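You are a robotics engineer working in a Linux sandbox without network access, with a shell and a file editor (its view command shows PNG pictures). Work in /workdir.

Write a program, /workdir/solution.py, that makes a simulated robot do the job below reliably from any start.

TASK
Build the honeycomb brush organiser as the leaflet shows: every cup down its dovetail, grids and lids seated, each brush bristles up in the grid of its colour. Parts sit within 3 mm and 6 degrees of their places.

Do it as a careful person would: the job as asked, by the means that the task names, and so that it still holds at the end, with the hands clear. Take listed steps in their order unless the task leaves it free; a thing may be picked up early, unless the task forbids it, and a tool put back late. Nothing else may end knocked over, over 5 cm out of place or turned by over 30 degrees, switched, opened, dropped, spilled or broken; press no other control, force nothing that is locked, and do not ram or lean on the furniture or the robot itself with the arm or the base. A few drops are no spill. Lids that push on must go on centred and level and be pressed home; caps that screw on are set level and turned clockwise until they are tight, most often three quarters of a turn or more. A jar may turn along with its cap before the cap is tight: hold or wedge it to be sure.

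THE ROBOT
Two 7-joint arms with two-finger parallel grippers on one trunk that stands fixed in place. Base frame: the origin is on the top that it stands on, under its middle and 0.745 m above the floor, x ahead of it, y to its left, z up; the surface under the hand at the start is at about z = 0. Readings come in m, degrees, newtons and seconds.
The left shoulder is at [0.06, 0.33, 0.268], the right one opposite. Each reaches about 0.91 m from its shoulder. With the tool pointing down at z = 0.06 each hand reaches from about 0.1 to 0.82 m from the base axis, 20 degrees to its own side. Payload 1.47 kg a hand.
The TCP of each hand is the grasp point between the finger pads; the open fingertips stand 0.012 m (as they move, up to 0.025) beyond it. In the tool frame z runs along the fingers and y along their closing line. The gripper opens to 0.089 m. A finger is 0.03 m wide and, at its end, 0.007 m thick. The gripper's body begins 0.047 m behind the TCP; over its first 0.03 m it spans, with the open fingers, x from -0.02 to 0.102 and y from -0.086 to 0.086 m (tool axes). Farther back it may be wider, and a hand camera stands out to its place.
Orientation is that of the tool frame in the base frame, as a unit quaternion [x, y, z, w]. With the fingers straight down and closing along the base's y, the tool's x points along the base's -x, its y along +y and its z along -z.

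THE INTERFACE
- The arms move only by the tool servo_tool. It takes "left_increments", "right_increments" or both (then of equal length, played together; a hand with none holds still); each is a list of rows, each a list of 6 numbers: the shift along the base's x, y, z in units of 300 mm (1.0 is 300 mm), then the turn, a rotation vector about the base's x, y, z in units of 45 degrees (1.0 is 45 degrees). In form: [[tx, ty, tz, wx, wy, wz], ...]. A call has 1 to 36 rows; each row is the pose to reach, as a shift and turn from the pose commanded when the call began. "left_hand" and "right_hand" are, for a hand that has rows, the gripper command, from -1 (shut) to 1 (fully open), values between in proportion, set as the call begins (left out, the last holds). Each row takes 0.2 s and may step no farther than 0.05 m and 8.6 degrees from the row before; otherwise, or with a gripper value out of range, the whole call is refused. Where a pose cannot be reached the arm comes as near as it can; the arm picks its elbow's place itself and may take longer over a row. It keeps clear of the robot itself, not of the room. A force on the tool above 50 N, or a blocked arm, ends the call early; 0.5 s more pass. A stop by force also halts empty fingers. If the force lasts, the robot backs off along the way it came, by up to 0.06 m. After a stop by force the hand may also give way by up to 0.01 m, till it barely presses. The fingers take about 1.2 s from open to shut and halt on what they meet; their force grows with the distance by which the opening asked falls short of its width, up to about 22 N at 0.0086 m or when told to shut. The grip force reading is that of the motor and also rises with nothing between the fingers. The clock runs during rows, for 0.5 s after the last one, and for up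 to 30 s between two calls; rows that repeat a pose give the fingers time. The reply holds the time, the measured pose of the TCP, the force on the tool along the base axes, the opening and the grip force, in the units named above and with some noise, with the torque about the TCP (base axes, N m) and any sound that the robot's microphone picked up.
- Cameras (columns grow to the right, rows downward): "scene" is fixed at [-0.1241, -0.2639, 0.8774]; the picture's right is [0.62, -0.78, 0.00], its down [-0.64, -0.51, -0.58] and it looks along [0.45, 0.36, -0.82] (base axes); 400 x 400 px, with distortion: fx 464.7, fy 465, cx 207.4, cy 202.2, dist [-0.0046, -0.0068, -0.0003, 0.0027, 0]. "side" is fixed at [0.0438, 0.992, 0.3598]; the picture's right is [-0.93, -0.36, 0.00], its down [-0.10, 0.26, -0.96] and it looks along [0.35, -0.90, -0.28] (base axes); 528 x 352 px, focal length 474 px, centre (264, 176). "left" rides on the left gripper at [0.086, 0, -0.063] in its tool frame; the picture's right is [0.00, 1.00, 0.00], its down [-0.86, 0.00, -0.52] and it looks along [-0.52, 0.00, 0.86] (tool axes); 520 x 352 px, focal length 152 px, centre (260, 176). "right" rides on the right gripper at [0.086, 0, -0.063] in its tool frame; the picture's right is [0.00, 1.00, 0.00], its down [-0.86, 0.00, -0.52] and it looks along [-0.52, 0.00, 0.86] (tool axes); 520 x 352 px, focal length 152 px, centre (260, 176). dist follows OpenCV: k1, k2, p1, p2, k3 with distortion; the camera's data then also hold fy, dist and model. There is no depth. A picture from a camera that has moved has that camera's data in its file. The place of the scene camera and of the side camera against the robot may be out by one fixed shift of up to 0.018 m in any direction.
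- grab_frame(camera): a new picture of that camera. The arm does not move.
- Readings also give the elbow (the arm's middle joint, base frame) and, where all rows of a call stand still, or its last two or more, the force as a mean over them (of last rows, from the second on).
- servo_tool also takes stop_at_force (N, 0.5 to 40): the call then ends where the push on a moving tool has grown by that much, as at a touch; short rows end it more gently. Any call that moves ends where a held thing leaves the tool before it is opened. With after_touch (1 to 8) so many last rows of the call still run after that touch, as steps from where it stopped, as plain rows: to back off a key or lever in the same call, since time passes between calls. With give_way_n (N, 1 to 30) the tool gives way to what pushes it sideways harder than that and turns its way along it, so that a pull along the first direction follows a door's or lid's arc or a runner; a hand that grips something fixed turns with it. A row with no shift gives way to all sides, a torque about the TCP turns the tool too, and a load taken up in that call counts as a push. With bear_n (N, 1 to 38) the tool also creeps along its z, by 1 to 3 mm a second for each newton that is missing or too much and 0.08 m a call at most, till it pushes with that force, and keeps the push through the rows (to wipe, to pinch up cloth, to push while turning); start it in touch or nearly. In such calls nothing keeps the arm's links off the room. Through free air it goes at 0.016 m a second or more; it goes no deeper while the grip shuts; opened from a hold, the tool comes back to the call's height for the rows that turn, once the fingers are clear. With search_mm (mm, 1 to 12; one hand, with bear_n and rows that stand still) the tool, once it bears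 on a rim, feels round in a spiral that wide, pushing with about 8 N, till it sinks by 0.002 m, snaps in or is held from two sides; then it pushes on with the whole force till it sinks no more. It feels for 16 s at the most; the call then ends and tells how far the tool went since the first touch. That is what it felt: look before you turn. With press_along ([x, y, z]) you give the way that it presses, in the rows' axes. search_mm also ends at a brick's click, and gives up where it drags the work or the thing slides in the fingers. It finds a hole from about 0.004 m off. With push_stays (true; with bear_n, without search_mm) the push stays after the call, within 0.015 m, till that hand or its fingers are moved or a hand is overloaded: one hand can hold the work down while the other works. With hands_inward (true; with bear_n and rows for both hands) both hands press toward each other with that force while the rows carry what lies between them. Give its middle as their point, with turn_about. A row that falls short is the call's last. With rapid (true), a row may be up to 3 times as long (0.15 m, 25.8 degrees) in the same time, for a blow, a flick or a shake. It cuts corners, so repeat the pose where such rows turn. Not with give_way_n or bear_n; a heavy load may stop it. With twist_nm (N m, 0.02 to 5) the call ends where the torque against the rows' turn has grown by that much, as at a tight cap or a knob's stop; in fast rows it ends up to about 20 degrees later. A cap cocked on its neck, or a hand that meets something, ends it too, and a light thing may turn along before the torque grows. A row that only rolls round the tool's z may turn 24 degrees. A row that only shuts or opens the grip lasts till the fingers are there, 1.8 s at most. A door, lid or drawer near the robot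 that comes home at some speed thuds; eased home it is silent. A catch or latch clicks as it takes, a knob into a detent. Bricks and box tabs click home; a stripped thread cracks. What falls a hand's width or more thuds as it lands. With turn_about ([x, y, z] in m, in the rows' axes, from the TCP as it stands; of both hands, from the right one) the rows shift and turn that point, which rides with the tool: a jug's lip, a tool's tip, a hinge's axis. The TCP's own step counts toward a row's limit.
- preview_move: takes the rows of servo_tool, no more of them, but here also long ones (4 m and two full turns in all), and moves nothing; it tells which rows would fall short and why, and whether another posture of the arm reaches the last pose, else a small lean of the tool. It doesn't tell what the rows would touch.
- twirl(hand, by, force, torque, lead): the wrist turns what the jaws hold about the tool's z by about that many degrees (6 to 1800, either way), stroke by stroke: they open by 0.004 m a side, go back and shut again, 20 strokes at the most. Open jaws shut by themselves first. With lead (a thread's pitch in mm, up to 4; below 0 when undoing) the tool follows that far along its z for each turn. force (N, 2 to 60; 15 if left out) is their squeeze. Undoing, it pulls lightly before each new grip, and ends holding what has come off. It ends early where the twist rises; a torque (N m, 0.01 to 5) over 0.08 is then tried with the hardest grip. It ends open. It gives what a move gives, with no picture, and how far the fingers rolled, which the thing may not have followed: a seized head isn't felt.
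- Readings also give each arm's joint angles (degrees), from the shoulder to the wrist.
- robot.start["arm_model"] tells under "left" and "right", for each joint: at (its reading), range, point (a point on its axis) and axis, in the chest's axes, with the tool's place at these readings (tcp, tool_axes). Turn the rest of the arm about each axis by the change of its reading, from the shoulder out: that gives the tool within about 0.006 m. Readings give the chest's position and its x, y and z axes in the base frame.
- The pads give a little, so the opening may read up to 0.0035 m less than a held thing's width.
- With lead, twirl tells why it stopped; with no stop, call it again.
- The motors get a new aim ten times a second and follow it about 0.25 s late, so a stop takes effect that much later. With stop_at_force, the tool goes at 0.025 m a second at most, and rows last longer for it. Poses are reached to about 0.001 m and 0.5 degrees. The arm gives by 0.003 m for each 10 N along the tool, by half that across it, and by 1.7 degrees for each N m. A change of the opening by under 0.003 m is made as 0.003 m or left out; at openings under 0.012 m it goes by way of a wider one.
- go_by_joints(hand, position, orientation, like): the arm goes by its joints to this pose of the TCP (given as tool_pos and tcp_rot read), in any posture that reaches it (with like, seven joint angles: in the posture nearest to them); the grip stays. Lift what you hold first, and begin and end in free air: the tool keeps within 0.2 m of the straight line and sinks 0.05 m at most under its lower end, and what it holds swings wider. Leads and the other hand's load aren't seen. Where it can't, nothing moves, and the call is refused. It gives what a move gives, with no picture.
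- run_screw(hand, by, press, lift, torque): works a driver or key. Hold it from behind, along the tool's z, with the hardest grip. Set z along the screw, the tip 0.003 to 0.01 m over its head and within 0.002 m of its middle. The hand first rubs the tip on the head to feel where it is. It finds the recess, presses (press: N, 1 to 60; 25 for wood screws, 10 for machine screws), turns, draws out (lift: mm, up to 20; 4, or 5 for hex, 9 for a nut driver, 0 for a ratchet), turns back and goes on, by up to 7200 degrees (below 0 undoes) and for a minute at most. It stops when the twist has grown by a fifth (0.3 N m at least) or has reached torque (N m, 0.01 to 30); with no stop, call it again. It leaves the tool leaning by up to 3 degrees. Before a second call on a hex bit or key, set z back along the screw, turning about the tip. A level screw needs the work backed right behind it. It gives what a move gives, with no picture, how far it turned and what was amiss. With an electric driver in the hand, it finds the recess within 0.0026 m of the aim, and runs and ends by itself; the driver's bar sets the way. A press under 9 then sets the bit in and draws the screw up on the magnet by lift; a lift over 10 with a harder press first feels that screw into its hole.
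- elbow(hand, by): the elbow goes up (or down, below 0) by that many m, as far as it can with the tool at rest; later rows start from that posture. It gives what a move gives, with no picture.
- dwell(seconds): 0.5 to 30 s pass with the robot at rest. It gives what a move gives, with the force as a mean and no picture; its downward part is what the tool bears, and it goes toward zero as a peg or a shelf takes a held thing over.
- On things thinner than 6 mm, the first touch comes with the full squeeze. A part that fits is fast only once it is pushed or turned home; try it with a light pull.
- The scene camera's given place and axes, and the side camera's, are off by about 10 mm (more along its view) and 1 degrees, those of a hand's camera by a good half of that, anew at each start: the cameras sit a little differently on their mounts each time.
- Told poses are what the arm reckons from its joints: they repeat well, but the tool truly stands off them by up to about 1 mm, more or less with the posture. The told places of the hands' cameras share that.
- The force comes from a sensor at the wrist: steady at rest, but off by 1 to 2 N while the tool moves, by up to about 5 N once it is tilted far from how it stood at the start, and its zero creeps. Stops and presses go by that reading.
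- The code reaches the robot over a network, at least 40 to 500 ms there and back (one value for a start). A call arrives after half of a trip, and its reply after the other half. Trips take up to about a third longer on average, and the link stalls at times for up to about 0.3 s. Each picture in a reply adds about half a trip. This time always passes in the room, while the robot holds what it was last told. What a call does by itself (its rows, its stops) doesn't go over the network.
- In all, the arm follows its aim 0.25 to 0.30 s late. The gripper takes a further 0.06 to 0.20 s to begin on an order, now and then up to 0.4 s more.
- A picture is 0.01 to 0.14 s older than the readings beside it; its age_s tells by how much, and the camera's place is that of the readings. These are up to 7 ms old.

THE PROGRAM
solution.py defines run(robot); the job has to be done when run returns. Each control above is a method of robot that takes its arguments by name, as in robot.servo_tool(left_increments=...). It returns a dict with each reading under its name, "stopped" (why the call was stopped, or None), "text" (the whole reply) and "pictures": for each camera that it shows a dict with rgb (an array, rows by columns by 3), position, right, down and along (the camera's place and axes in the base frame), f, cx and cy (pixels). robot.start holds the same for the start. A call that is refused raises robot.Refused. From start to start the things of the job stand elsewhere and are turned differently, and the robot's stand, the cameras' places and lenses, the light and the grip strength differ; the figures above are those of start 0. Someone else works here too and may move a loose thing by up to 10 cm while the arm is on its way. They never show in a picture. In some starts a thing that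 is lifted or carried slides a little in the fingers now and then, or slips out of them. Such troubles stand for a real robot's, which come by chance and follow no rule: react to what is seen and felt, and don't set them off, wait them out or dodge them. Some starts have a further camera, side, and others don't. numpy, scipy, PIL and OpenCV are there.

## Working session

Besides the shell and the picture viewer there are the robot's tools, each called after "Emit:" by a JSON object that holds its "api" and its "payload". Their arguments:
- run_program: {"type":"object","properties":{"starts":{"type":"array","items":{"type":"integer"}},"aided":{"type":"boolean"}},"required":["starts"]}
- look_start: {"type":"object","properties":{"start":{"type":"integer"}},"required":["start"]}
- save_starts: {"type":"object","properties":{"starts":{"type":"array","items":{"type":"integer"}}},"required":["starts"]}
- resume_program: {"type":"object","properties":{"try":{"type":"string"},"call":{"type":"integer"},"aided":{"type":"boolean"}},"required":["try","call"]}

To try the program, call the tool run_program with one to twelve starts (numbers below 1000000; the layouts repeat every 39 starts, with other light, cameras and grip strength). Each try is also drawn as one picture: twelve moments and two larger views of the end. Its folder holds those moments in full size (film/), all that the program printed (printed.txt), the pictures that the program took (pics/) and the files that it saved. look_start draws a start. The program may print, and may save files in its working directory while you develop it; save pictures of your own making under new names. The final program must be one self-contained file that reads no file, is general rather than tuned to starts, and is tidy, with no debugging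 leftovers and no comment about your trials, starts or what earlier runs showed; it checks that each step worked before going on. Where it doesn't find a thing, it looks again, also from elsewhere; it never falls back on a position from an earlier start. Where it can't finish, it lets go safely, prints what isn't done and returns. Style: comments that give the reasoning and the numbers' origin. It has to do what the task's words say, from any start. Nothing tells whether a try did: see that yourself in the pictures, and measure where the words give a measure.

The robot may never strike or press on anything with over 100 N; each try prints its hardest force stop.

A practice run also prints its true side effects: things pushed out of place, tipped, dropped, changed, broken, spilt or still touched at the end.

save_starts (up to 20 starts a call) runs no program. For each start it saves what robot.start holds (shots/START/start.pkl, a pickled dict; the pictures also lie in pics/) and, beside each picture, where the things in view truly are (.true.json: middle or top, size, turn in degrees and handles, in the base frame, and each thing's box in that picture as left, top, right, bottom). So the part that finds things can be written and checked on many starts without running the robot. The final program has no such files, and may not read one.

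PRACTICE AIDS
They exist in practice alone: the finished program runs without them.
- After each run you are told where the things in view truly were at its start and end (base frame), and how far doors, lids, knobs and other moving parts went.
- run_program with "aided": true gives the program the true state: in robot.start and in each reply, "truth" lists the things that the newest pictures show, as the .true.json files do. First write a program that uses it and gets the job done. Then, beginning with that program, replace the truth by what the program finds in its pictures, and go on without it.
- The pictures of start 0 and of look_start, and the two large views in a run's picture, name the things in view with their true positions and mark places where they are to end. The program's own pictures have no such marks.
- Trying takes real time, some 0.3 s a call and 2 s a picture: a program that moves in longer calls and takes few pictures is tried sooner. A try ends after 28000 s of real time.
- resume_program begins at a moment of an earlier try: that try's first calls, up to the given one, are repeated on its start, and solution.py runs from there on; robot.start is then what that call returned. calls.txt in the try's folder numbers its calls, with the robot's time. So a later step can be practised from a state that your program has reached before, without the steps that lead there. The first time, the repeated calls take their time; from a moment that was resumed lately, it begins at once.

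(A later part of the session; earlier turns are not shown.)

```bash
cd /workdir && wc -l src/*.py && cat src/a_geometry.py src/b_shapes.py
```

```text
   102 src/a_geometry.py
   312 src/b_shapes.py
   257 src/c_vision.py
   169 src/d_arm.py
   289 src/e_finding.py
   144 src/f_world.py
   333 src/g_planner.py
   626 src/h_job.py
  2232 total
import contextlib
import copy
import itertools

import cv2
import numpy as np
from scipy import ndimage, optimize, spatial
from scipy.sparse import csgraph
from scipy.spatial.transform import Rotation

# ----------------------------------------------------------------------------
# Poses: 4 x 4 matrices, lengths in metres, angles in degrees.
# ----------------------------------------------------------------------------
UP = np.array([0.0, 0.0, 1.0])


def wrap(angle, period=360.0):
    return (angle + period / 2) % period - period / 2


def unit(vector):
    return np.asarray(vector, float) / max(np.linalg.norm(vector), 1e-12)


def heading(angle):
    return np.array([np.cos(np.radians(angle)), np.sin(np.radians(angle)), 0.0])


def bearing(vector):
    return np.degrees(np.arctan2(vector[1], vector[0]))


def angle_between(a, b):
    return np.degrees(np.arccos(np.clip(unit(a) @ unit(b), -1, 1)))


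def rotation(rotvec):
    return cv2.Rodrigues(np.radians(np.asarray(rotvec, float)))[0]


def rotvec_of(matrix):
    return Rotation.from_matrix(matrix[:3, :3]).as_rotvec(degrees=True)


def pose(place=(0, 0, 0), turn=None):
    matrix = np.eye(4)
    matrix[:3, 3] = place
    if turn is not None:
        matrix[:3, :3] = turn
    return matrix


def shift(x=0.0, y=0.0, z=0.0):
    return pose((x, y, z))


def spin(x=0.0, y=0.0, z=0.0):
    return pose(turn=rotation((x, y, z)))


def nudge(six):
    """A small motion: three shifts in millimetres, then a rotation vector."""
    return pose(np.asarray(six[:3]) / 1000, rotation(six[3:6]))


def lifted(matrix, height):
    return shift(z=height) @ matrix


def inverse(matrix):
    return np.linalg.inv(matrix)


def apply(matrix, points):
    return np.asarray(points) @ matrix[:3, :3].T + matrix[:3, 3]


def gap_between(a, b):
    """Distance and angle from one pose to another."""
    cosine = (np.trace(a[:3, :3].T @ b[:3, :3]) - 1) / 2
    return np.linalg.norm(a[:3, 3] - b[:3, 3]), np.degrees(np.arccos(np.clip(cosine, -1, 1)))


def turn_onto(a, b):
    """The shortest rotation that takes direction a to direction b."""
    axis = np.cross(a, b)
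    if np.linalg.norm(axis) < 1e-9:
        axis = np.cross(a, [0.6, 0.8, 0.0] if abs(unit(a)[2]) > 0.5 else UP)
    return rotation(unit(axis) * angle_between(a, b))


def tilt_of(matrix):
    return angle_between(matrix[:3, 2], UP)


def yaw_of(matrix):
    """The heading of a thing's x axis once the thing is stood upright."""
    return bearing(turn_onto(matrix[:3, 2], UP) @ matrix[:3, 0])


def upright(place, yaw):
    return pose(place, rotation((0, 0, yaw)))


# ----------------------------------------------------------------------------
# Shapes. The sizes are the kit's, measured on its parts. Every part has its
# origin in the middle of its foot and z upward; a cup has its rail on +x.
# ----------------------------------------------------------------------------
FLAT = 0.0255           # half the width across flats of cup, lid, grid and hub
MOUTH = 0.023           # the same inside a cup
CUP_HEIGHT = {"tall": 0.092, "medium": 0.070, "low": 0.048}
CUP_FLOOR = 0.003
PLATE_TOP, HUB_TOP = 0.012, 0.072
SEAT_RADIUS = 0.0529    # hub axis to cup axis, in the middle of the dovetail's 1.3 mm of play
PLUG, LID_TOP, KNOB_TOP = 0.009, 0.012, 0.027
KNOB_RADIUS = {"lid": 0.0075, "black grid": 0.006, "purple grid": 0.006}
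HOLE_RING, HOLE_RADIUS = 0.0131, 0.0063
HOLE_ANGLES = (30, 150, 270)
BRUSH_LENGTH = 0.160
HANDLE, FERRULE_WIDTH = 0.0046, 0.010     # the handle's radius; what the jaws read on the ferrule
HEAD_RADIUS = {"black brush": 0.0055, "purple brush": 0.008}
BOARD_TOP, RACK_TOP = 0.008, 0.050
COLOUR = {"tall": "pink", "medium": "tan", "low": "green", "lid": "white", "black grid": "dark grey",
          "purple grid": "purple", "black brush": "black", "purple brush": "purple"}
CUPS, COVERS, BRUSHES = tuple(CUP_HEIGHT), tuple(KNOB_RADIUS), tuple(HEAD_RADIUS)


def polygon(radius, corners, first=0.0):
    return np.array([heading(first + 360 * k / corners)[:2] for k in range(corners)]) * radius


def hexagon(flat):
    return polygon(flat / np.cos(np.pi / 6), 6, 30)


def rectangle(x0, x1, y0, y1):
    return np.array([(x0, y0), (x1, y0), (x1, y1), (x0, y1)])


def turned(outline, angle):
    return np.asarray(outline) @ rotation((0, 0, angle))[:2, :2].T


def sides(outline):
    return zip(outline, np.roll(outline, -1, axis=0))


class Shape:
    """A thing as the program knows it.

    marks:  points on its edges, each with the edge's direction and a weight
    rods:   cones about z, whose outline depends on where they are seen from
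    solids: convex bodies, as planes, that hide what lies behind them
    skin:   points on its surface that the hand has to keep clear of
    paint:  for each of its colours, points that show that colour from all round
    """

    def __init__(self):
        self.marks, self.rods, self.solids, self.skin, self.paint = [], [], [], [], {}

    def line(self, a, b, count, weight=1.0):
        a, b = np.array(a, float), np.array(b, float)
        for share in (np.arange(count) + 0.75) / (count + 0.5):
            self.marks.append([*(a + (b - a) * share), *unit(b - a), weight])

    def ring(self, outline, z, count, weight=1.0):
        for a, b in sides(outline):
            self.line([*a, z], [*b, z], count, weight)

    def circle(self, radius, z, count, weight=1.0, middle=(0, 0, 0)):
        for angle in np.arange(count) * 360 / count:
            self.marks.append([*(heading(angle) * radius + middle + UP * z), *heading(angle + 90), weight])

    def posts(self, outline, z0, z1, count, weight=1.0):
        for corner in outline:
            self.line([*corner, z0], [*corner, z1], count, weight)

    def solid(self, outline, z0, z1):
        planes = [[0, 0, 1, -z1], [0, 0, -1, z0]]
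        for a, b in sides(np.asarray(outline, float)):
            normal = unit([b[1] - a[1], a[0] - b[0]])
            normal *= np.sign(normal @ (a - np.mean(outline, axis=0)))
            planes.append([*normal, 0, -normal @ a])
        self.solids.append(planes)

    def wall(self, outline, z0, z1, step=0.004):
        for a, b in sides(np.asarray(outline, float)):
            for point in np.linspace(a, b, int(np.linalg.norm(b - a) / step) + 1, endpoint=False):
                self.skin += [[*point, z] for z in np.linspace(z0, z1, int((z1 - z0) / step) + 2)]

    def done(self):
        most = max((len(planes) for planes in self.solids), default=1)
        self.solids = np.array([p + p[:1] * (most - len(p)) for p in self.solids], np.float32).reshape(-1, most, 4)
        self.solids[..., 3] += 1e-4     # shrunk a hair, so that no edge is hidden by its own body
        self.marks = np.array(self.marks, float).reshape(-1, 7)
        self.skin = np.array(self.skin, float).reshape(-1, 3)
        cloud = np.vstack([self.skin, self.marks[:, :3]])
        self.middle = (cloud.min(axis=0) + cloud.max(axis=0)) / 2
        self.reach = np.linalg.norm(cloud - self.middle, axis=1).max()
        return self

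    def edges(self, eye):
        """The marks, with those of the rods' outlines as seen from eye."""
        found = [self.marks]
        for r0, z0, r1, z1, count, weight in self.rods:
            share = ((np.arange(count) + 0.75) / (count + 0.5))[:, None]
            slope = (r1 - r0) / (z1 - z0)
            cosine = (r0 + slope * (eye[2] - z0)) / max(np.hypot(*eye[:2]), 1e-6)
            for side in (1, -1) if abs(cosine) < 0.95 else ():
                out = heading(bearing(eye) + side * np.degrees(np.arccos(cosine)))
                a, b = out * r0 + UP * z0, out * r1 + UP * z1
                found.append(np.hstack([a + (b - a) * share, np.tile([*unit(b - a), weight], (count, 1))]))
        return np.vstack(found)

    def hides(self, eye, points):
        """Which lines of sight from eye to the points pass through the body."""
        planes = self.solids.transpose(1, 0, 2)
        start = (planes[..., :3] @ eye.astype(np.float32) + planes[..., 3])[..., None]
        end = planes[..., :3] @ points.T.astype(np.float32) + planes[..., 3:]
        with np.errstate(all="ignore"):
            crossing = start / (start - end)
        enters = np.where(start > 0, np.where(end > 0, 2, crossing), 0).max(axis=0)
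        leaves = np.where((start <= 0) & (end > 0), crossing, 1).min(axis=0)
        return (enters < leaves).any(axis=0)


class Compound:
    """Shapes, each with its pose, that are fitted as one."""

    def __init__(self, parts):
        self.parts, self.middle, self.reach = parts, np.zeros(3), 0.2

    def edges(self, eye):
        found = [(shape.edges(apply(inverse(place), eye)), place) for shape, place in self.parts]
        return np.vstack([np.hstack([apply(place, marks[:, :3]), marks[:, 3:6] @ place[:3, :3].T, marks[:, 6:]])
                          for marks, place in found])

    def hides(self, eye, points):
        return np.any([shape.hides(apply(inverse(place), eye), apply(inverse(place), points))
                       for shape, place in self.parts], axis=0)


def stand_shape():
    """A round plate and a hollow hub, whose corner posts form six dovetail slots."""
    shape = Shape()
    bore, back, mouth, root = 0.0163, 0.0199, 0.0062, 0.0101
    corner = FLAT * np.tan(np.pi / 6)
    slot = np.array([(FLAT, -corner), (FLAT, -mouth), (back, -root), (back, root), (FLAT, mouth), (FLAT, corner)])
    shape.ring(hexagon(bore), HUB_TOP, 5)
    shape.ring(hexagon(bore), PLATE_TOP, 2, 0.3)
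    shape.circle(0.09, PLATE_TOP - 0.001, 48, 0.3)
    shape.solid(polygon(0.088, 6), 0, PLATE_TOP - 0.002)
    for angle in range(0, 360, 60):
        face = turned(slot, angle)
        for a, b, count in zip(face, face[1:], (2, 1, 4, 1, 2)):
            shape.line([*a, HUB_TOP], [*b, HUB_TOP], count, 1.0 if count != 2 else 0.6)
        shape.posts(face[[1, 4]], PLATE_TOP, HUB_TOP, 4, 0.6)
        shape.solid(turned(rectangle(bore, back, -0.0113, 0.0113), angle), PLATE_TOP, HUB_TOP)
        shape.solid(np.vstack([face[3:], turned(slot[1:3], angle + 60)]), PLATE_TOP, HUB_TOP)
    shape.wall(hexagon(FLAT), PLATE_TOP, HUB_TOP)
    shape.wall(hexagon(bore), HUB_TOP - 0.001, HUB_TOP)
    for radius in (0.09, 0.075, 0.06, 0.045):
        shape.wall(polygon(radius, 24), PLATE_TOP - 0.001, PLATE_TOP, 0.01)
    return shape.done()


RAIL = np.array([(FLAT, -0.0044), (0.0317, -0.0078), (0.0317, 0.0078), (FLAT, 0.0044)])
RAIL_TOP = 0.042


def add_rail(shape):
    for a, b, count in zip(RAIL, RAIL[1:], (1, 4, 1)):
        shape.line([*a, RAIL_TOP], [*b, RAIL_TOP], count)
    shape.posts(RAIL[1:3], 0.002, RAIL_TOP, 7)
    shape.solid(RAIL, 0.002, RAIL_TOP)
    shape.wall(RAIL, 0.0, RAIL_TOP)
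    return shape


def cup_shape(kind):
    """A cup's body, alike from all six sides. A 1.5 mm chamfer runs round its foot."""
    shape, height = Shape(), CUP_HEIGHT[kind]
    shape.ring(hexagon(FLAT), height, 5)
    shape.ring(hexagon(MOUTH), height, 5)
    shape.ring(hexagon(FLAT), 0.0015, 4, 0.6)
    shape.ring(hexagon(MOUTH), CUP_FLOOR, 3, 0.5)
    shape.posts(hexagon(FLAT), 0.0015, height, int(height / 0.009))
    for angle in range(0, 360, 60):
        # The walls overlap at the corners, so that no line of sight slips through a seam.
        wall = [(MOUTH, -0.0161), (FLAT, -0.0147), (FLAT, 0.0147), (MOUTH, 0.0161)]
        shape.solid(turned(wall, angle), 0.0015, height)
    shape.solid(hexagon(MOUTH + 0.001), 0, CUP_FLOOR)
    shape.wall(hexagon(FLAT), 0, height)
    for flat in (0.021, 0.014, 0.007):      # no finger is to go into it
        shape.wall(hexagon(flat), height - 0.001, height)
    shape.paint[COLOUR[kind]] = np.array([(*point, z) for point in polygon(0.014, 3) for z in (0.012, height - 0.008)])
    return shape


def cover_shape(kind):
    """A lid or a grid: a plug, a plate and a round knob; a grid has three holes as well."""
    shape, knob = Shape(), KNOB_RADIUS[kind]
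    shape.ring(hexagon(FLAT - 0.0002), LID_TOP, 6)
    shape.ring(hexagon(FLAT - 0.0002), PLUG, 2, 0.3)
    shape.ring(hexagon(0.021), 0, 3, 0.4)
    shape.circle(knob - 0.0003, KNOB_TOP - 0.0003, 12, 0.7)
    shape.circle(knob, LID_TOP, 10, 0.7)
    shape.rods.append((knob, LID_TOP, knob, KNOB_TOP, 3, 0.7))
    for angle in HOLE_ANGLES if kind != "lid" else ():
        shape.circle(HOLE_RADIUS, LID_TOP, 10, 0.8, heading(angle) * HOLE_RING)
    shape.solid(hexagon(FLAT - 0.0002), PLUG, LID_TOP)
    shape.solid(hexagon(0.021), 0, PLUG)
    shape.solid(polygon(knob - 0.0004, 8), LID_TOP, KNOB_TOP - 0.0003)
    shape.wall(hexagon(FLAT), PLUG, LID_TOP)
    shape.wall(hexagon(0.015), LID_TOP - 0.001, LID_TOP)
    shape.wall(hexagon(0.022), 0, 0.001)
    shape.wall(polygon(knob, 10), LID_TOP, KNOB_TOP)
    shape.paint["warm"] = np.array([(0, 0, 0.018), (0, 0, 0.022)])
    shape.paint[COLOUR[kind]] = np.array([(*point, LID_TOP) for point in polygon(0.0195, 6)])
    return shape.done()


FERRULE = (0.112, 0.136)


def brush_shape(kind):
    """A handle with a tapered end, a copper ferrule and an egg-shaped head."""
    shape, head = Shape(), HEAD_RADIUS[kind]
    profile = [(0.0027, 0.002), (HANDLE, 0.023), (HANDLE, FERRULE[0]), (HANDLE, FERRULE[1]),
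               (head, 0.146), (0.9 * head, 0.153)]
    for ((r0, z0), (r1, z1)), count in zip(zip(profile, profile[1:]), (3, 12, 4, 2, 1)):
        shape.rods.append((r0, z0, r1, z1, count, 1.0))
        shape.solid(polygon(min(r0, r1) * 0.98, 6), z0, z1)
        shape.wall(polygon(max(r0, r1), 8), z0, z1, 0.005)
    for z in FERRULE:
        shape.circle(HANDLE, z, 10, 0.7)
    shape.wall(polygon(0.6 * head, 6), BRUSH_LENGTH - 0.001, BRUSH_LENGTH)
    shape.paint["copper"] = np.outer((0.119, 0.124, 0.129), UP)
    shape.paint[COLOUR[kind]] = np.outer((0.07, 0.08, 0.09, 0.1), UP)
    return shape.done()


def leaflet_shape():
    """An A3 board, printed with two rows of four panels. It faces -x."""
    shape, half, height = Shape(), 0.213, 0.305
    for y in (-half, -0.104, 0, 0.104, half):
        shape.line((0, y, 0), (0, y, 0.27), 14)
    for z in (0, 0.14, height):
        shape.line((0, -half, z), (0, half, z), 24)
    for angle in range(0, 360, 15):     # the disc of the view from above
        out, along = heading(angle), heading(angle + 90)
        shape.marks.append([0, 0.046 * out[0] - 0.155, 0.046 * out[1] + 0.064, 0, *along[:2], 1])
    shape.solid(rectangle(0, 0.02, -half, half), 0, height)
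    shape.skin = [(0, y, z) for y in np.linspace(-half, half, 72) for z in np.linspace(0, height, 52)]
    return shape.done()


def prism_shape(outline, z0, z1, step=0.01):
    """A plain obstacle."""
    shape = Shape()
    shape.solid(outline, z0, z1)
    middle = np.mean(outline, axis=0)
    shape.wall(outline, z0, z1, step)
    for share in (0.7, 0.4, 0.1):
        shape.wall(middle + (outline - middle) * share, z1 - 0.001, z1, step)
    return shape.done()


SHAPES = {"stand": stand_shape(), "leaflet": leaflet_shape()}
SHAPES.update({kind: add_rail(cup_shape(kind)).done() for kind in CUPS})
SHAPES.update({kind: cover_shape(kind) for kind in COVERS})
SHAPES.update({kind: brush_shape(kind) for kind in BRUSHES})
PLAIN_CUPS = {kind: cup_shape(kind).done() for kind in CUPS}
RAIL_ALONE = add_rail(Shape()).done()


# ----------------------------------------------------------------------------
# The gripper, in the tool frame.
# ----------------------------------------------------------------------------
FULL_OPENING = 0.089
MOUNT = pose((0.086, 0, -0.063), spin(y=-31.2)[:3, :3] @ spin(z=90)[:3, :3])    # the hand camera as told


def fingertip(gap):
    """How far the tips stand beyond the TCP: they swing on 55 mm links, from 12 mm (open) to 25 mm."""
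    return np.sqrt(0.055 ** 2 - (gap / 2 - 0.009) ** 2) - 0.030


def hand_boxes(gap):
    """The hand as boxes, each [low corner, high corner]. The first four are the fingers."""
    tip, y = fingertip(gap), gap / 2
    one_side = [[(-0.015, y, tip - 0.05), (0.015, y + 0.007, tip)],                      # pad
                [(-0.009, y + 0.007, tip - 0.05), (0.009, y + 0.013, tip - 0.009)],      # its backing
                [(-0.015, y + 0.002, -0.06), (0.015, y + 0.021, tip - 0.046)],           # inner link
                [(-0.009, y + 0.013, -0.06), (0.009, y + 0.034, tip - 0.040)],           # outer link
                [(-0.009, y + 0.030, -0.10), (0.009, y + 0.050, tip - 0.054)]]
    boxes = []
    for low, high in one_side:
        boxes += [[low, high], [(low[0], -high[1], low[2]), (high[0], -low[1], high[2])]]
    boxes += [[(-0.021, -0.05, -0.08), (0.021, 0.05, -0.047)],      # body, widening toward the wrist
              [(-0.038, -0.05, -0.25), (0.038, 0.05, -0.075)],
              [(-0.060, -0.025, -0.13), (-0.030, 0.025, -0.075)],   # box on its back
              [(0.030, -0.008, -0.125), (0.095, 0.008, -0.065)],    # camera bracket
              [(0.068, -0.020, -0.090), (0.112, 0.020, -0.045)]]    # camera
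    return np.array(boxes)


def hand_shape(gap):
    """What the hand hides from its own camera, with 1 mm to spare."""
    shape = Shape()
    for low, high in hand_boxes(gap)[:12] + np.array([-0.001, 0.001])[:, None]:
        shape.solid(rectangle(low[0], high[0], low[1], high[1]), low[2], high[2])
        shape.skin += [low, high]
    return shape.done()
```

```bash
cd /workdir && cat src/g_planner.py
```

```text
# ----------------------------------------------------------------------------
# Ways to hold a part.
# ----------------------------------------------------------------------------
RELEASE = 0.006     # the jaws open by this much to let go


class Grasp:
    """The tool's pose in a part's frame, and the width that the jaws hold.

    spare is the room on each side as they come down, stand_off the way back along the fingers
    until they are clear of the part, and cost how much less the grasp is liked than the best.
    A grasp across corners lets the part turn: it will do to set a part up, but not to fit it.
    """

    def __init__(self, tool, width, spare, stand_off, cost, firm=True):
        self.tool, self.width, self.stand_off, self.cost, self.firm = tool, width, stand_off, cost, firm
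        self.opening = width + 2 * spare


def fingertips_at(place, side, pitch, width, across=0.0, beyond=0.0):
    """The tool with the middle of its fingertips at place, then shifted along its own x and z."""
    return hand_pose(place, side, pitch) @ shift(across, 0, beyond - fingertip(width))


def cup_grasps(kind):
    """From outside at the rim. The slanting ones, and those across corners, are for a cup that has fallen."""
    pitches = (0, 15, -15, 30, -30, 45, -45, 60, -60, 120, -120, 135, -135)
    for side, pitch, depth in itertools.product(range(0, 360, 30), pitches, (0.022, 0.011)):
        corners = side % 60 == 0
        if abs(pitch) < 30 and corners or abs(pitch) > 30 and depth < 0.02:
            continue
        width = 2 * FLAT / (np.cos(np.pi / 6) if corners else 1)
        height = CUP_HEIGHT[kind] - depth if abs(pitch) < 90 else depth
        tool = fingertips_at(UP * height, side, pitch, width, beyond=0.012 * abs(heading(pitch)[1]))
        # With the camera on the rail's side, one picture shows both the rail and its slot.
        cost = abs(pitch) / 90 + 2 * corners + 0.3 * (depth < 0.02) + 0.3 * (heading(side)[0] < 0.5)
        yield Grasp(tool, width, 0.007, depth + 0.014 + 0.03 * abs(heading(pitch)[1]), cost, not corners)


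def cover_grasps(kind):
    """By the knob, the pads 2 mm above the plate; one that lies on its back, by the plate's edges."""
    for side in range(0, 360, 30):
        width = 2 * KNOB_RADIUS[kind]
        for pitch in (0, 15, -15):
            height = LID_TOP + 0.002 + 0.015 * abs(heading(pitch)[1])
            yield Grasp(fingertips_at(UP * height, side, pitch, width), width, 0.008, 0.03, abs(pitch) / 30)
        width = 2 * FLAT / (np.cos(np.pi / 6) if side % 60 == 0 else 1)
        for pitch in (75, -75, 90, -90, 105, -105, 120, -120):
            yield Grasp(fingertips_at(UP * 0.008, side, pitch, width, beyond=0.006), width, 0.008, 0.045, 2)


def brush_grasps(kind):
    """By the ferrule, with a corner of the slanting pads: they pass under the bristles, and
    the camera, level with the grip, sees the whole handle and the hole that it is to enter."""
    width = FERRULE_WIDTH
    # Pitch, the corner's height, how far it reaches past the axis (less for a brush that lies), and cost.
    ways = (-35, 0.118, 0.008, 0), (-45, 0.122, 0.008, 0.3), (-60, 0.125, 0.004, 1.5)
    for side, (pitch, height, past, cost) in itertools.product(range(0, 360, 15), ways):
        yield Grasp(fingertips_at(UP * height - heading(side) * past, side, pitch, width, across=0.015), width, 0.007, 0.04, cost)


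def box_distance(points, boxes):
    outside = np.maximum(np.maximum(boxes[:, 0] - points[:, None], points[:, None] - boxes[:, 1]), 0)
    return np.sqrt((outside * outside).sum(axis=2).min(initial=1))


def clears_part(grasp, kind):
    """Whether the hand, opened a little, is clear of the very part that it is to hold."""
    return box_distance(apply(inverse(grasp.tool), SHAPES[kind].skin), hand_boxes(grasp.width + RELEASE)) > 0.0005


GRASPS = {kind: [grasp for grasp in make(kind) if clears_part(grasp, kind)]
          for kinds, make in ((CUPS, cup_grasps), (COVERS, cover_grasps), (BRUSHES, brush_grasps)) for kind in kinds}


# ----------------------------------------------------------------------------
# Planning: which arm, which grasp, which posture and which way.
# ----------------------------------------------------------------------------
LINK_RADIUS = 0.055
MAST = np.linspace((0, 0, 0), (0, 0, 0.6), 16)      # the scene camera's, between the shoulders
MAST_BRACKET = prism_shape(rectangle(-0.1, 0.105, -0.045, 0.045), 0, 0.125)


def lowest(tool, gap, load=()):
    """The height of the lowest point of the hand and of its load (points in the tool frame)."""
    boxes = hand_boxes(gap)
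    own = (boxes.mean(axis=1) @ tool[2, :3] - (boxes[:, 1] - boxes[:, 0]) / 2 @ np.abs(tool[2, :3])).min()
    return tool[2, 3] + (np.reshape(load, (-1, 3)) @ tool[2, :3]).min(initial=own)


def load_of(thing, grasp):
    return apply(inverse(grasp.tool), thing.shape.skin[::3]) if thing else np.zeros((0, 3))


def lean_of(tool):
    return 180 - tilt_of(tool)


def detours(arm, goal, joints):
    """Postures that may serve as stops between the arm's present one and joints."""
    for (tool, near), rise in itertools.product(((arm.tool, arm.joints), (goal, joints)), (0.05, 0.11)):
        yield arm.solve(lifted(tool, rise), near)
    for share in (0, 0.25, 0.5, 0.75, 1):
        posture = arm.joints + (joints - arm.joints) * share
        for lean, turn in itertools.product((0, -12, -30), (0, 25, -25, 50, -50)):
            yield posture + (turn, lean, 0, 0, 0, 0, 0)
        for lean, bend in ((-10, 115), (-25, 135), (-35, 120)):     # drawn in, the tool pointing down
            yield np.array([posture[0], lean, 0, bend, 0, 180 - lean - bend, posture[6]])


class Space:
    """The room that some things leave free."""

    def __init__(self, things):
        clouds = [apply(thing.pose, thing.shape.skin) for thing in things]
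        self.cloud = np.vstack([MAST_BRACKET.skin, *clouds]).astype(np.float32)
        self.parts = np.vstack([np.zeros((1, 3)), *(c for c, thing in zip(clouds, things) if thing.kind != "leaflet")])
        self.tree = spatial.cKDTree(self.cloud, balanced_tree=False)

    def round_hand(self, tool, gap, most):
        boxes, points = np.float32(hand_boxes(gap)), apply(np.float32(inverse(tool)), self.cloud)
        near = (points > boxes.min(axis=(0, 1)) - most) & (points < boxes.max(axis=(0, 1)) + most)
        return min(most, box_distance(points[near.all(axis=1)], boxes))

    def round_points(self, points, most):
        return self.tree.query(points, distance_upper_bound=most)[0].min(initial=most)

    def top(self, point, radius):
        """The height of what stands within radius of a plumb line through point."""
        return self.parts[np.hypot(*(self.parts - point).T[:2]) < radius, 2].max(initial=0)


class Station:
    """An arm at a place of work: the tool's pose and the joints there."""

    def __init__(self, arm, tool, joints, cost):
        self.arm, self.tool, self.joints, self.cost = arm, tool, joints, cost


class Planner:
    def __init__(self, world, arms):
        self.world, self.arms = world, arms
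        self.refused = []       # stations that the robot turned down
        self.rests = {}
        for arm in arms:
            # At rest an arm points out to its own side, so that its elbow does not lean over the work.
            outward = 72 * np.sign(arm.shoulder[1])
            tool = hand_pose(arm.shoulder * (1, 1, 0) + heading(outward) * 0.47 + UP * 0.3, outward)
            self.rests[arm] = Station(arm, tool, next(arm.postures(tool)), 0)
        self.rest_links = {arm: np.vstack(arm.links(rest.joints)[1:]) for arm, rest in self.rests.items()}

    @property
    def ceiling(self):
        """How high a thing may stand that has not been seen."""
        return BOARD_TOP + (BRUSH_LENGTH if any(map(self.world.missing, BRUSHES)) else CUP_HEIGHT["tall"] + 0.005)

    def other(self, arm):
        return self.arms[1 - self.arms.index(arm)]

    def space(self, *but):
        return Space([thing for thing in self.world.things if thing not in but])

    def body_slack(self, arm, joints, gap, space):
        """By how much a posture is clear of the robot itself, of the room and of the things."""
        tool, upper, fore = arm.links(joints)
        back, boxes, other = inverse(tool), hand_boxes(gap), self.rest_links[self.other(arm)]
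        links = np.vstack([upper[8:], fore])
        x, _, z = np.vstack([links, apply(tool, [(0, 0, -0.15), (0, 0, -0.03), (0.06, 0, -0.07)])]).T + LINK_RADIUS
        return min(box_distance(apply(back, upper), boxes) - 0.068,     # what the robot allows to its own links
                   box_distance(apply(back, other), boxes) - 0.15,      # and to the other arm's
                   box_distance(apply(back, MAST), boxes) - 0.06,
                   spatial.distance.cdist(links, other).min() - 0.19,
                   spatial.distance.cdist(links, MAST).min() - 0.06 - LINK_RADIUS,
                   space.round_points(links, 0.1) - 0.02 - LINK_RADIUS,
                   links[:, 2].min() - 0.03 - LINK_RADIUS,
                   # The wall behind the table is at x = 0.73; from z = 0.5 up, a lamp stands out to x = 0.575.
                   (0.7 - x).min(), np.maximum(0.56 - x, 0.485 - z).min())

    def above(self, tool, gap, space, load=()):
        """The tool raised until hand and load are 25 mm above all that stands near."""
        top = max(self.ceiling, space.top(tool[:3, 3], 0.16))
        return lifted(tool, max(0, top + 0.025 - lowest(tool, gap, load)))

    def reach(self, arm, poses, gap, space, over=False):
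        """A station at the first of the poses, from which the arm reaches the others too."""
        for joints in arm.postures(poses[0], over):
            if any(bad.arm is arm and np.abs(bad.joints - joints).max() < 8 for bad in self.refused):
                continue
            chain = (arm.solve(goal, joints) for goal in poses)
            if all(arm.allows(link) and link[3] > 42 and self.body_slack(arm, link, gap, space) > 0 for link in chain):
                return Station(arm, poses[0], joints, abs(joints[2]) / 80 + max(0, joints[3] - 165) / 15)
        return None

    def station(self, arm, thing, place, grasp, gap, space, over=False):
        """How an arm can take a thing at place, or let go of it there, with its jaws at gap; or None."""
        tool = place @ grasp.tool
        backed = tool @ shift(z=-grasp.stand_off)
        if lowest(tool, grasp.width) < np.clip(apply(place, thing.shape.skin)[:, 2].min(), 0, BOARD_TOP):
            return None
        room = 0.007
        for step in [tool, between(tool, backed, 0.5), backed, lifted(tool, 0.02), lifted(tool, 0.05), lifted(backed, 0.04)]:
            room = space.round_hand(step, gap, room)
            if room < (0.0004 if arm.held else 0.0012):     # the grip, once measured, is the surer
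                return None
        highest = self.above(tool, gap, space, load_of(thing, grasp))
        found = self.reach(arm, [tool, backed, highest, self.above(lifted(backed, 0.04), gap, space)], gap, space, over)
        if found:
            found.cost += (0.007 - room) / 0.006
        return found

    def transfer(self, things, targets, busy, firm=True):
        """The best way to bring one of the things to one of the targets, as (thing, grasp, station to take
        it, target's index, station to leave it); or None. busy is the arm that is not at rest.

        targets are (pose, cost). If the arm holds the thing already, only the second half is planned.
        The robot does not turn a loaded wrist over, so both stations have it the same way round.
        """
        options = []
        for thing in things:
            held = busy.held is thing
            for grasp, arm in itertools.product([busy.grasp] if held else GRASPS[thing.kind], [busy] if held else self.arms):
                start = thing.pose @ grasp.tool
                usable = (held or lean_of(start) < 66) and (grasp.firm or not firm)
                for k, (target, cost) in enumerate(targets if usable else ()):
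                    end = target @ grasp.tool
                    if lean_of(end) < 66:
                        # The wrist's roll and the distance stand in for the time that the way takes.
                        rolls = [wrap(bearing(tool[:3, 0]) - bearing(tool[:3, 3] - arm.shoulder)) for tool in (start, end)]
                        cost += (grasp.cost + (lean_of(start) + lean_of(end)) / 120 + 0.7 * (arm is not busy)
                                 + abs(rolls[0] - rolls[1]) / 600 + max(np.abs(rolls)) / 900
                                 + max(0.5, np.linalg.norm(start[:2, 3] - arm.shoulder[:2])))
                        options += [(cost + 2.4 * over, arm, thing, grasp, k, over)
                                    for over in ([arm.turned_over] if held else (False, True))]
        spaces, stations, found = {}, {}, []

        def station(arm, thing, place, grasp, gap, over):
            key = arm, over, round(gap, 4), np.round((place @ grasp.tool) + 0.0, 4).tobytes()
            if key not in stations:
                space = spaces[thing] = spaces.get(thing) or self.space(thing)
                stations[key] = self.station(arm, thing, place, grasp, gap, space, over)
            return stations[key]

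        for cost, arm, thing, grasp, k, over in sorted(options, key=lambda option: option[0]):
            # Stations only add to the cost, so those that come later can gain little.
            if found and cost > min(found, key=lambda way: way[0])[0] - 0.15 - 0.02 * len(found):
                break
            end = station(arm, thing, targets[k][0], grasp, grasp.width + RELEASE, over)
            start = end and (end if busy.held is thing else station(arm, thing, thing.pose, grasp, grasp.opening, over))
            if start:
                found.append((cost + start.cost + end.cost, thing, grasp, start, k, end))
        return min(found, key=lambda way: way[0])[1:] if found else None

    def viewpoint(self, arm, point, height, back, sides, pitch):
        """The quickest easy station with the camera at height, and back from point toward one of the sides."""
        space, found = self.space(arm.held), []
        for side in sides:
            tool = hand_pose((0, 0, 0), side, pitch)
            tool[:3, 3] = point * np.array([1, 1, 0]) + heading(side) * back + UP * height - tool[:3, :3] @ MOUNT[:3, 3]
            found.append(self.reach(arm, [self.above(tool, arm.gap, space, load_of(arm.held, arm.grasp))], arm.gap, space))
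        found = [at for at in found if at and at.cost < 0.8]
        return min(found, key=lambda at: 3 * at.cost + np.abs(at.joints - arm.joints).max() / 90, default=None)

    def route(self, arm, goal, joints):
        """Postures on the way to goal, such that even swings from one to the next keep clear; or None."""
        space, load = self.space(arm.held), load_of(arm.held, arm.grasp)

        def slack(posture):
            tool = arm.forward(posture)[0]
            return min(self.body_slack(arm, posture, arm.gap, space), lowest(tool, arm.gap, load) - self.ceiling - 0.01,
                       min(space.round_hand(tool, arm.gap, 0.02), space.round_points(apply(tool, load), 0.02)) - 0.02)

        def is_clear(a, b):
            count = int(np.abs((b - a) * (1, 1, 1, 1, 0.6, 0.6, 0.3)).max() / 3) + 2    # steps of about 25 mm
            return all(slack(a + (b - a) * ((k * 0.618) % 1)) > needed for k in range(1, count + 1))

        def legs(a, b):
            """The robot makes a swing as asked only if the tool neither strays far nor sinks on it, nor
            tips a load. It does not find a posture again in which the wrist is straight."""
            tools = np.array([arm.forward(posture)[0] for posture in np.linspace(a, b, 9)])
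            places, leans = tools[:, :3, 3], [lean_of(tool) for tool in tools]
            strays = np.linalg.norm(places - np.linspace(places[0], places[-1], 9), axis=1).max()
            tips = arm.held and max(leans) > max(leans[0], leans[-1]) + 5
            if strays < 0.15 and places[:, 2].min() > places[[0, -1], 2].min() - 0.035 and not tips:
                return [b]
            middle = max((a + (b - a) * share for share in (0.5, 0.4, 0.6, 0.3, 0.7)), key=lambda stop: min(abs(stop[5]), 9))
            return legs(a, middle) + legs(middle, b)

        needed = min(0, slack(arm.joints), slack(joints)) - 0.004
        if is_clear(arm.joints, joints):
            return legs(arm.joints, joints)
        stops = [stop for stop in detours(arm, goal, joints) if arm.allows(stop) and abs(stop[5]) > 9 and slack(stop) > needed]
        stops = np.array([arm.joints, joints, *stops])
        # Take the shortest chain of stops, and strike out its first swing that is not clear, until all are.
        lengths = spatial.distance.cdist(stops, stops, "chebyshev") + spatial.distance.cdist(stops, stops) / 2 + 30
        cleared = {}
        while len(cleared) < 600:
            toward = csgraph.dijkstra(lengths, indices=1, return_predecessors=True)[1]
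            if toward[0] < 0:
                break
            way, here = [], 0
            while here != 1:
                swing = here, toward[here]
                if swing not in cleared:
                    cleared[swing] = is_clear(*stops[list(swing)])
                if not cleared[swing]:
                    lengths[swing] = lengths[swing[::-1]] = 0
                    break
                way, here = way + legs(*stops[list(swing)]), swing[1]
            else:
                return way
        return None

    def order(self, slots):
        """Put in order slots that may be filled in any: last the easiest to reach with all others filled."""
        filled, order = {slot: Thing(slot.kind, slot.pose) for slot in slots}, []

        def effort(slot):
            thing, best = filled[slot], np.inf
            space = Space(self.world.built() + self.world.of_kind("leaflet") + [t for t in filled.values() if t is not thing])
            targets = slot.targets()[:1 + (slot.kind in CUPS)]
            for over, (place, cost), arm, grasp in itertools.product((False, True), targets, self.arms, GRASPS[slot.kind]):
                cost += grasp.cost + 0.7 * (arm.name == "right") + 1.2 * over
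                if cost < best - 0.3 and grasp.firm and lean_of(place @ grasp.tool) < 50:
                    station = self.station(arm, thing, place, grasp, grasp.width + RELEASE, space, over)
                    best = min(best, cost + station.cost if station else np.inf)
            return best

        while len(filled) > 1:
            order.insert(0, min(filled, key=effort))
            del filled[order[0]]
        return [*filled, *order]
```

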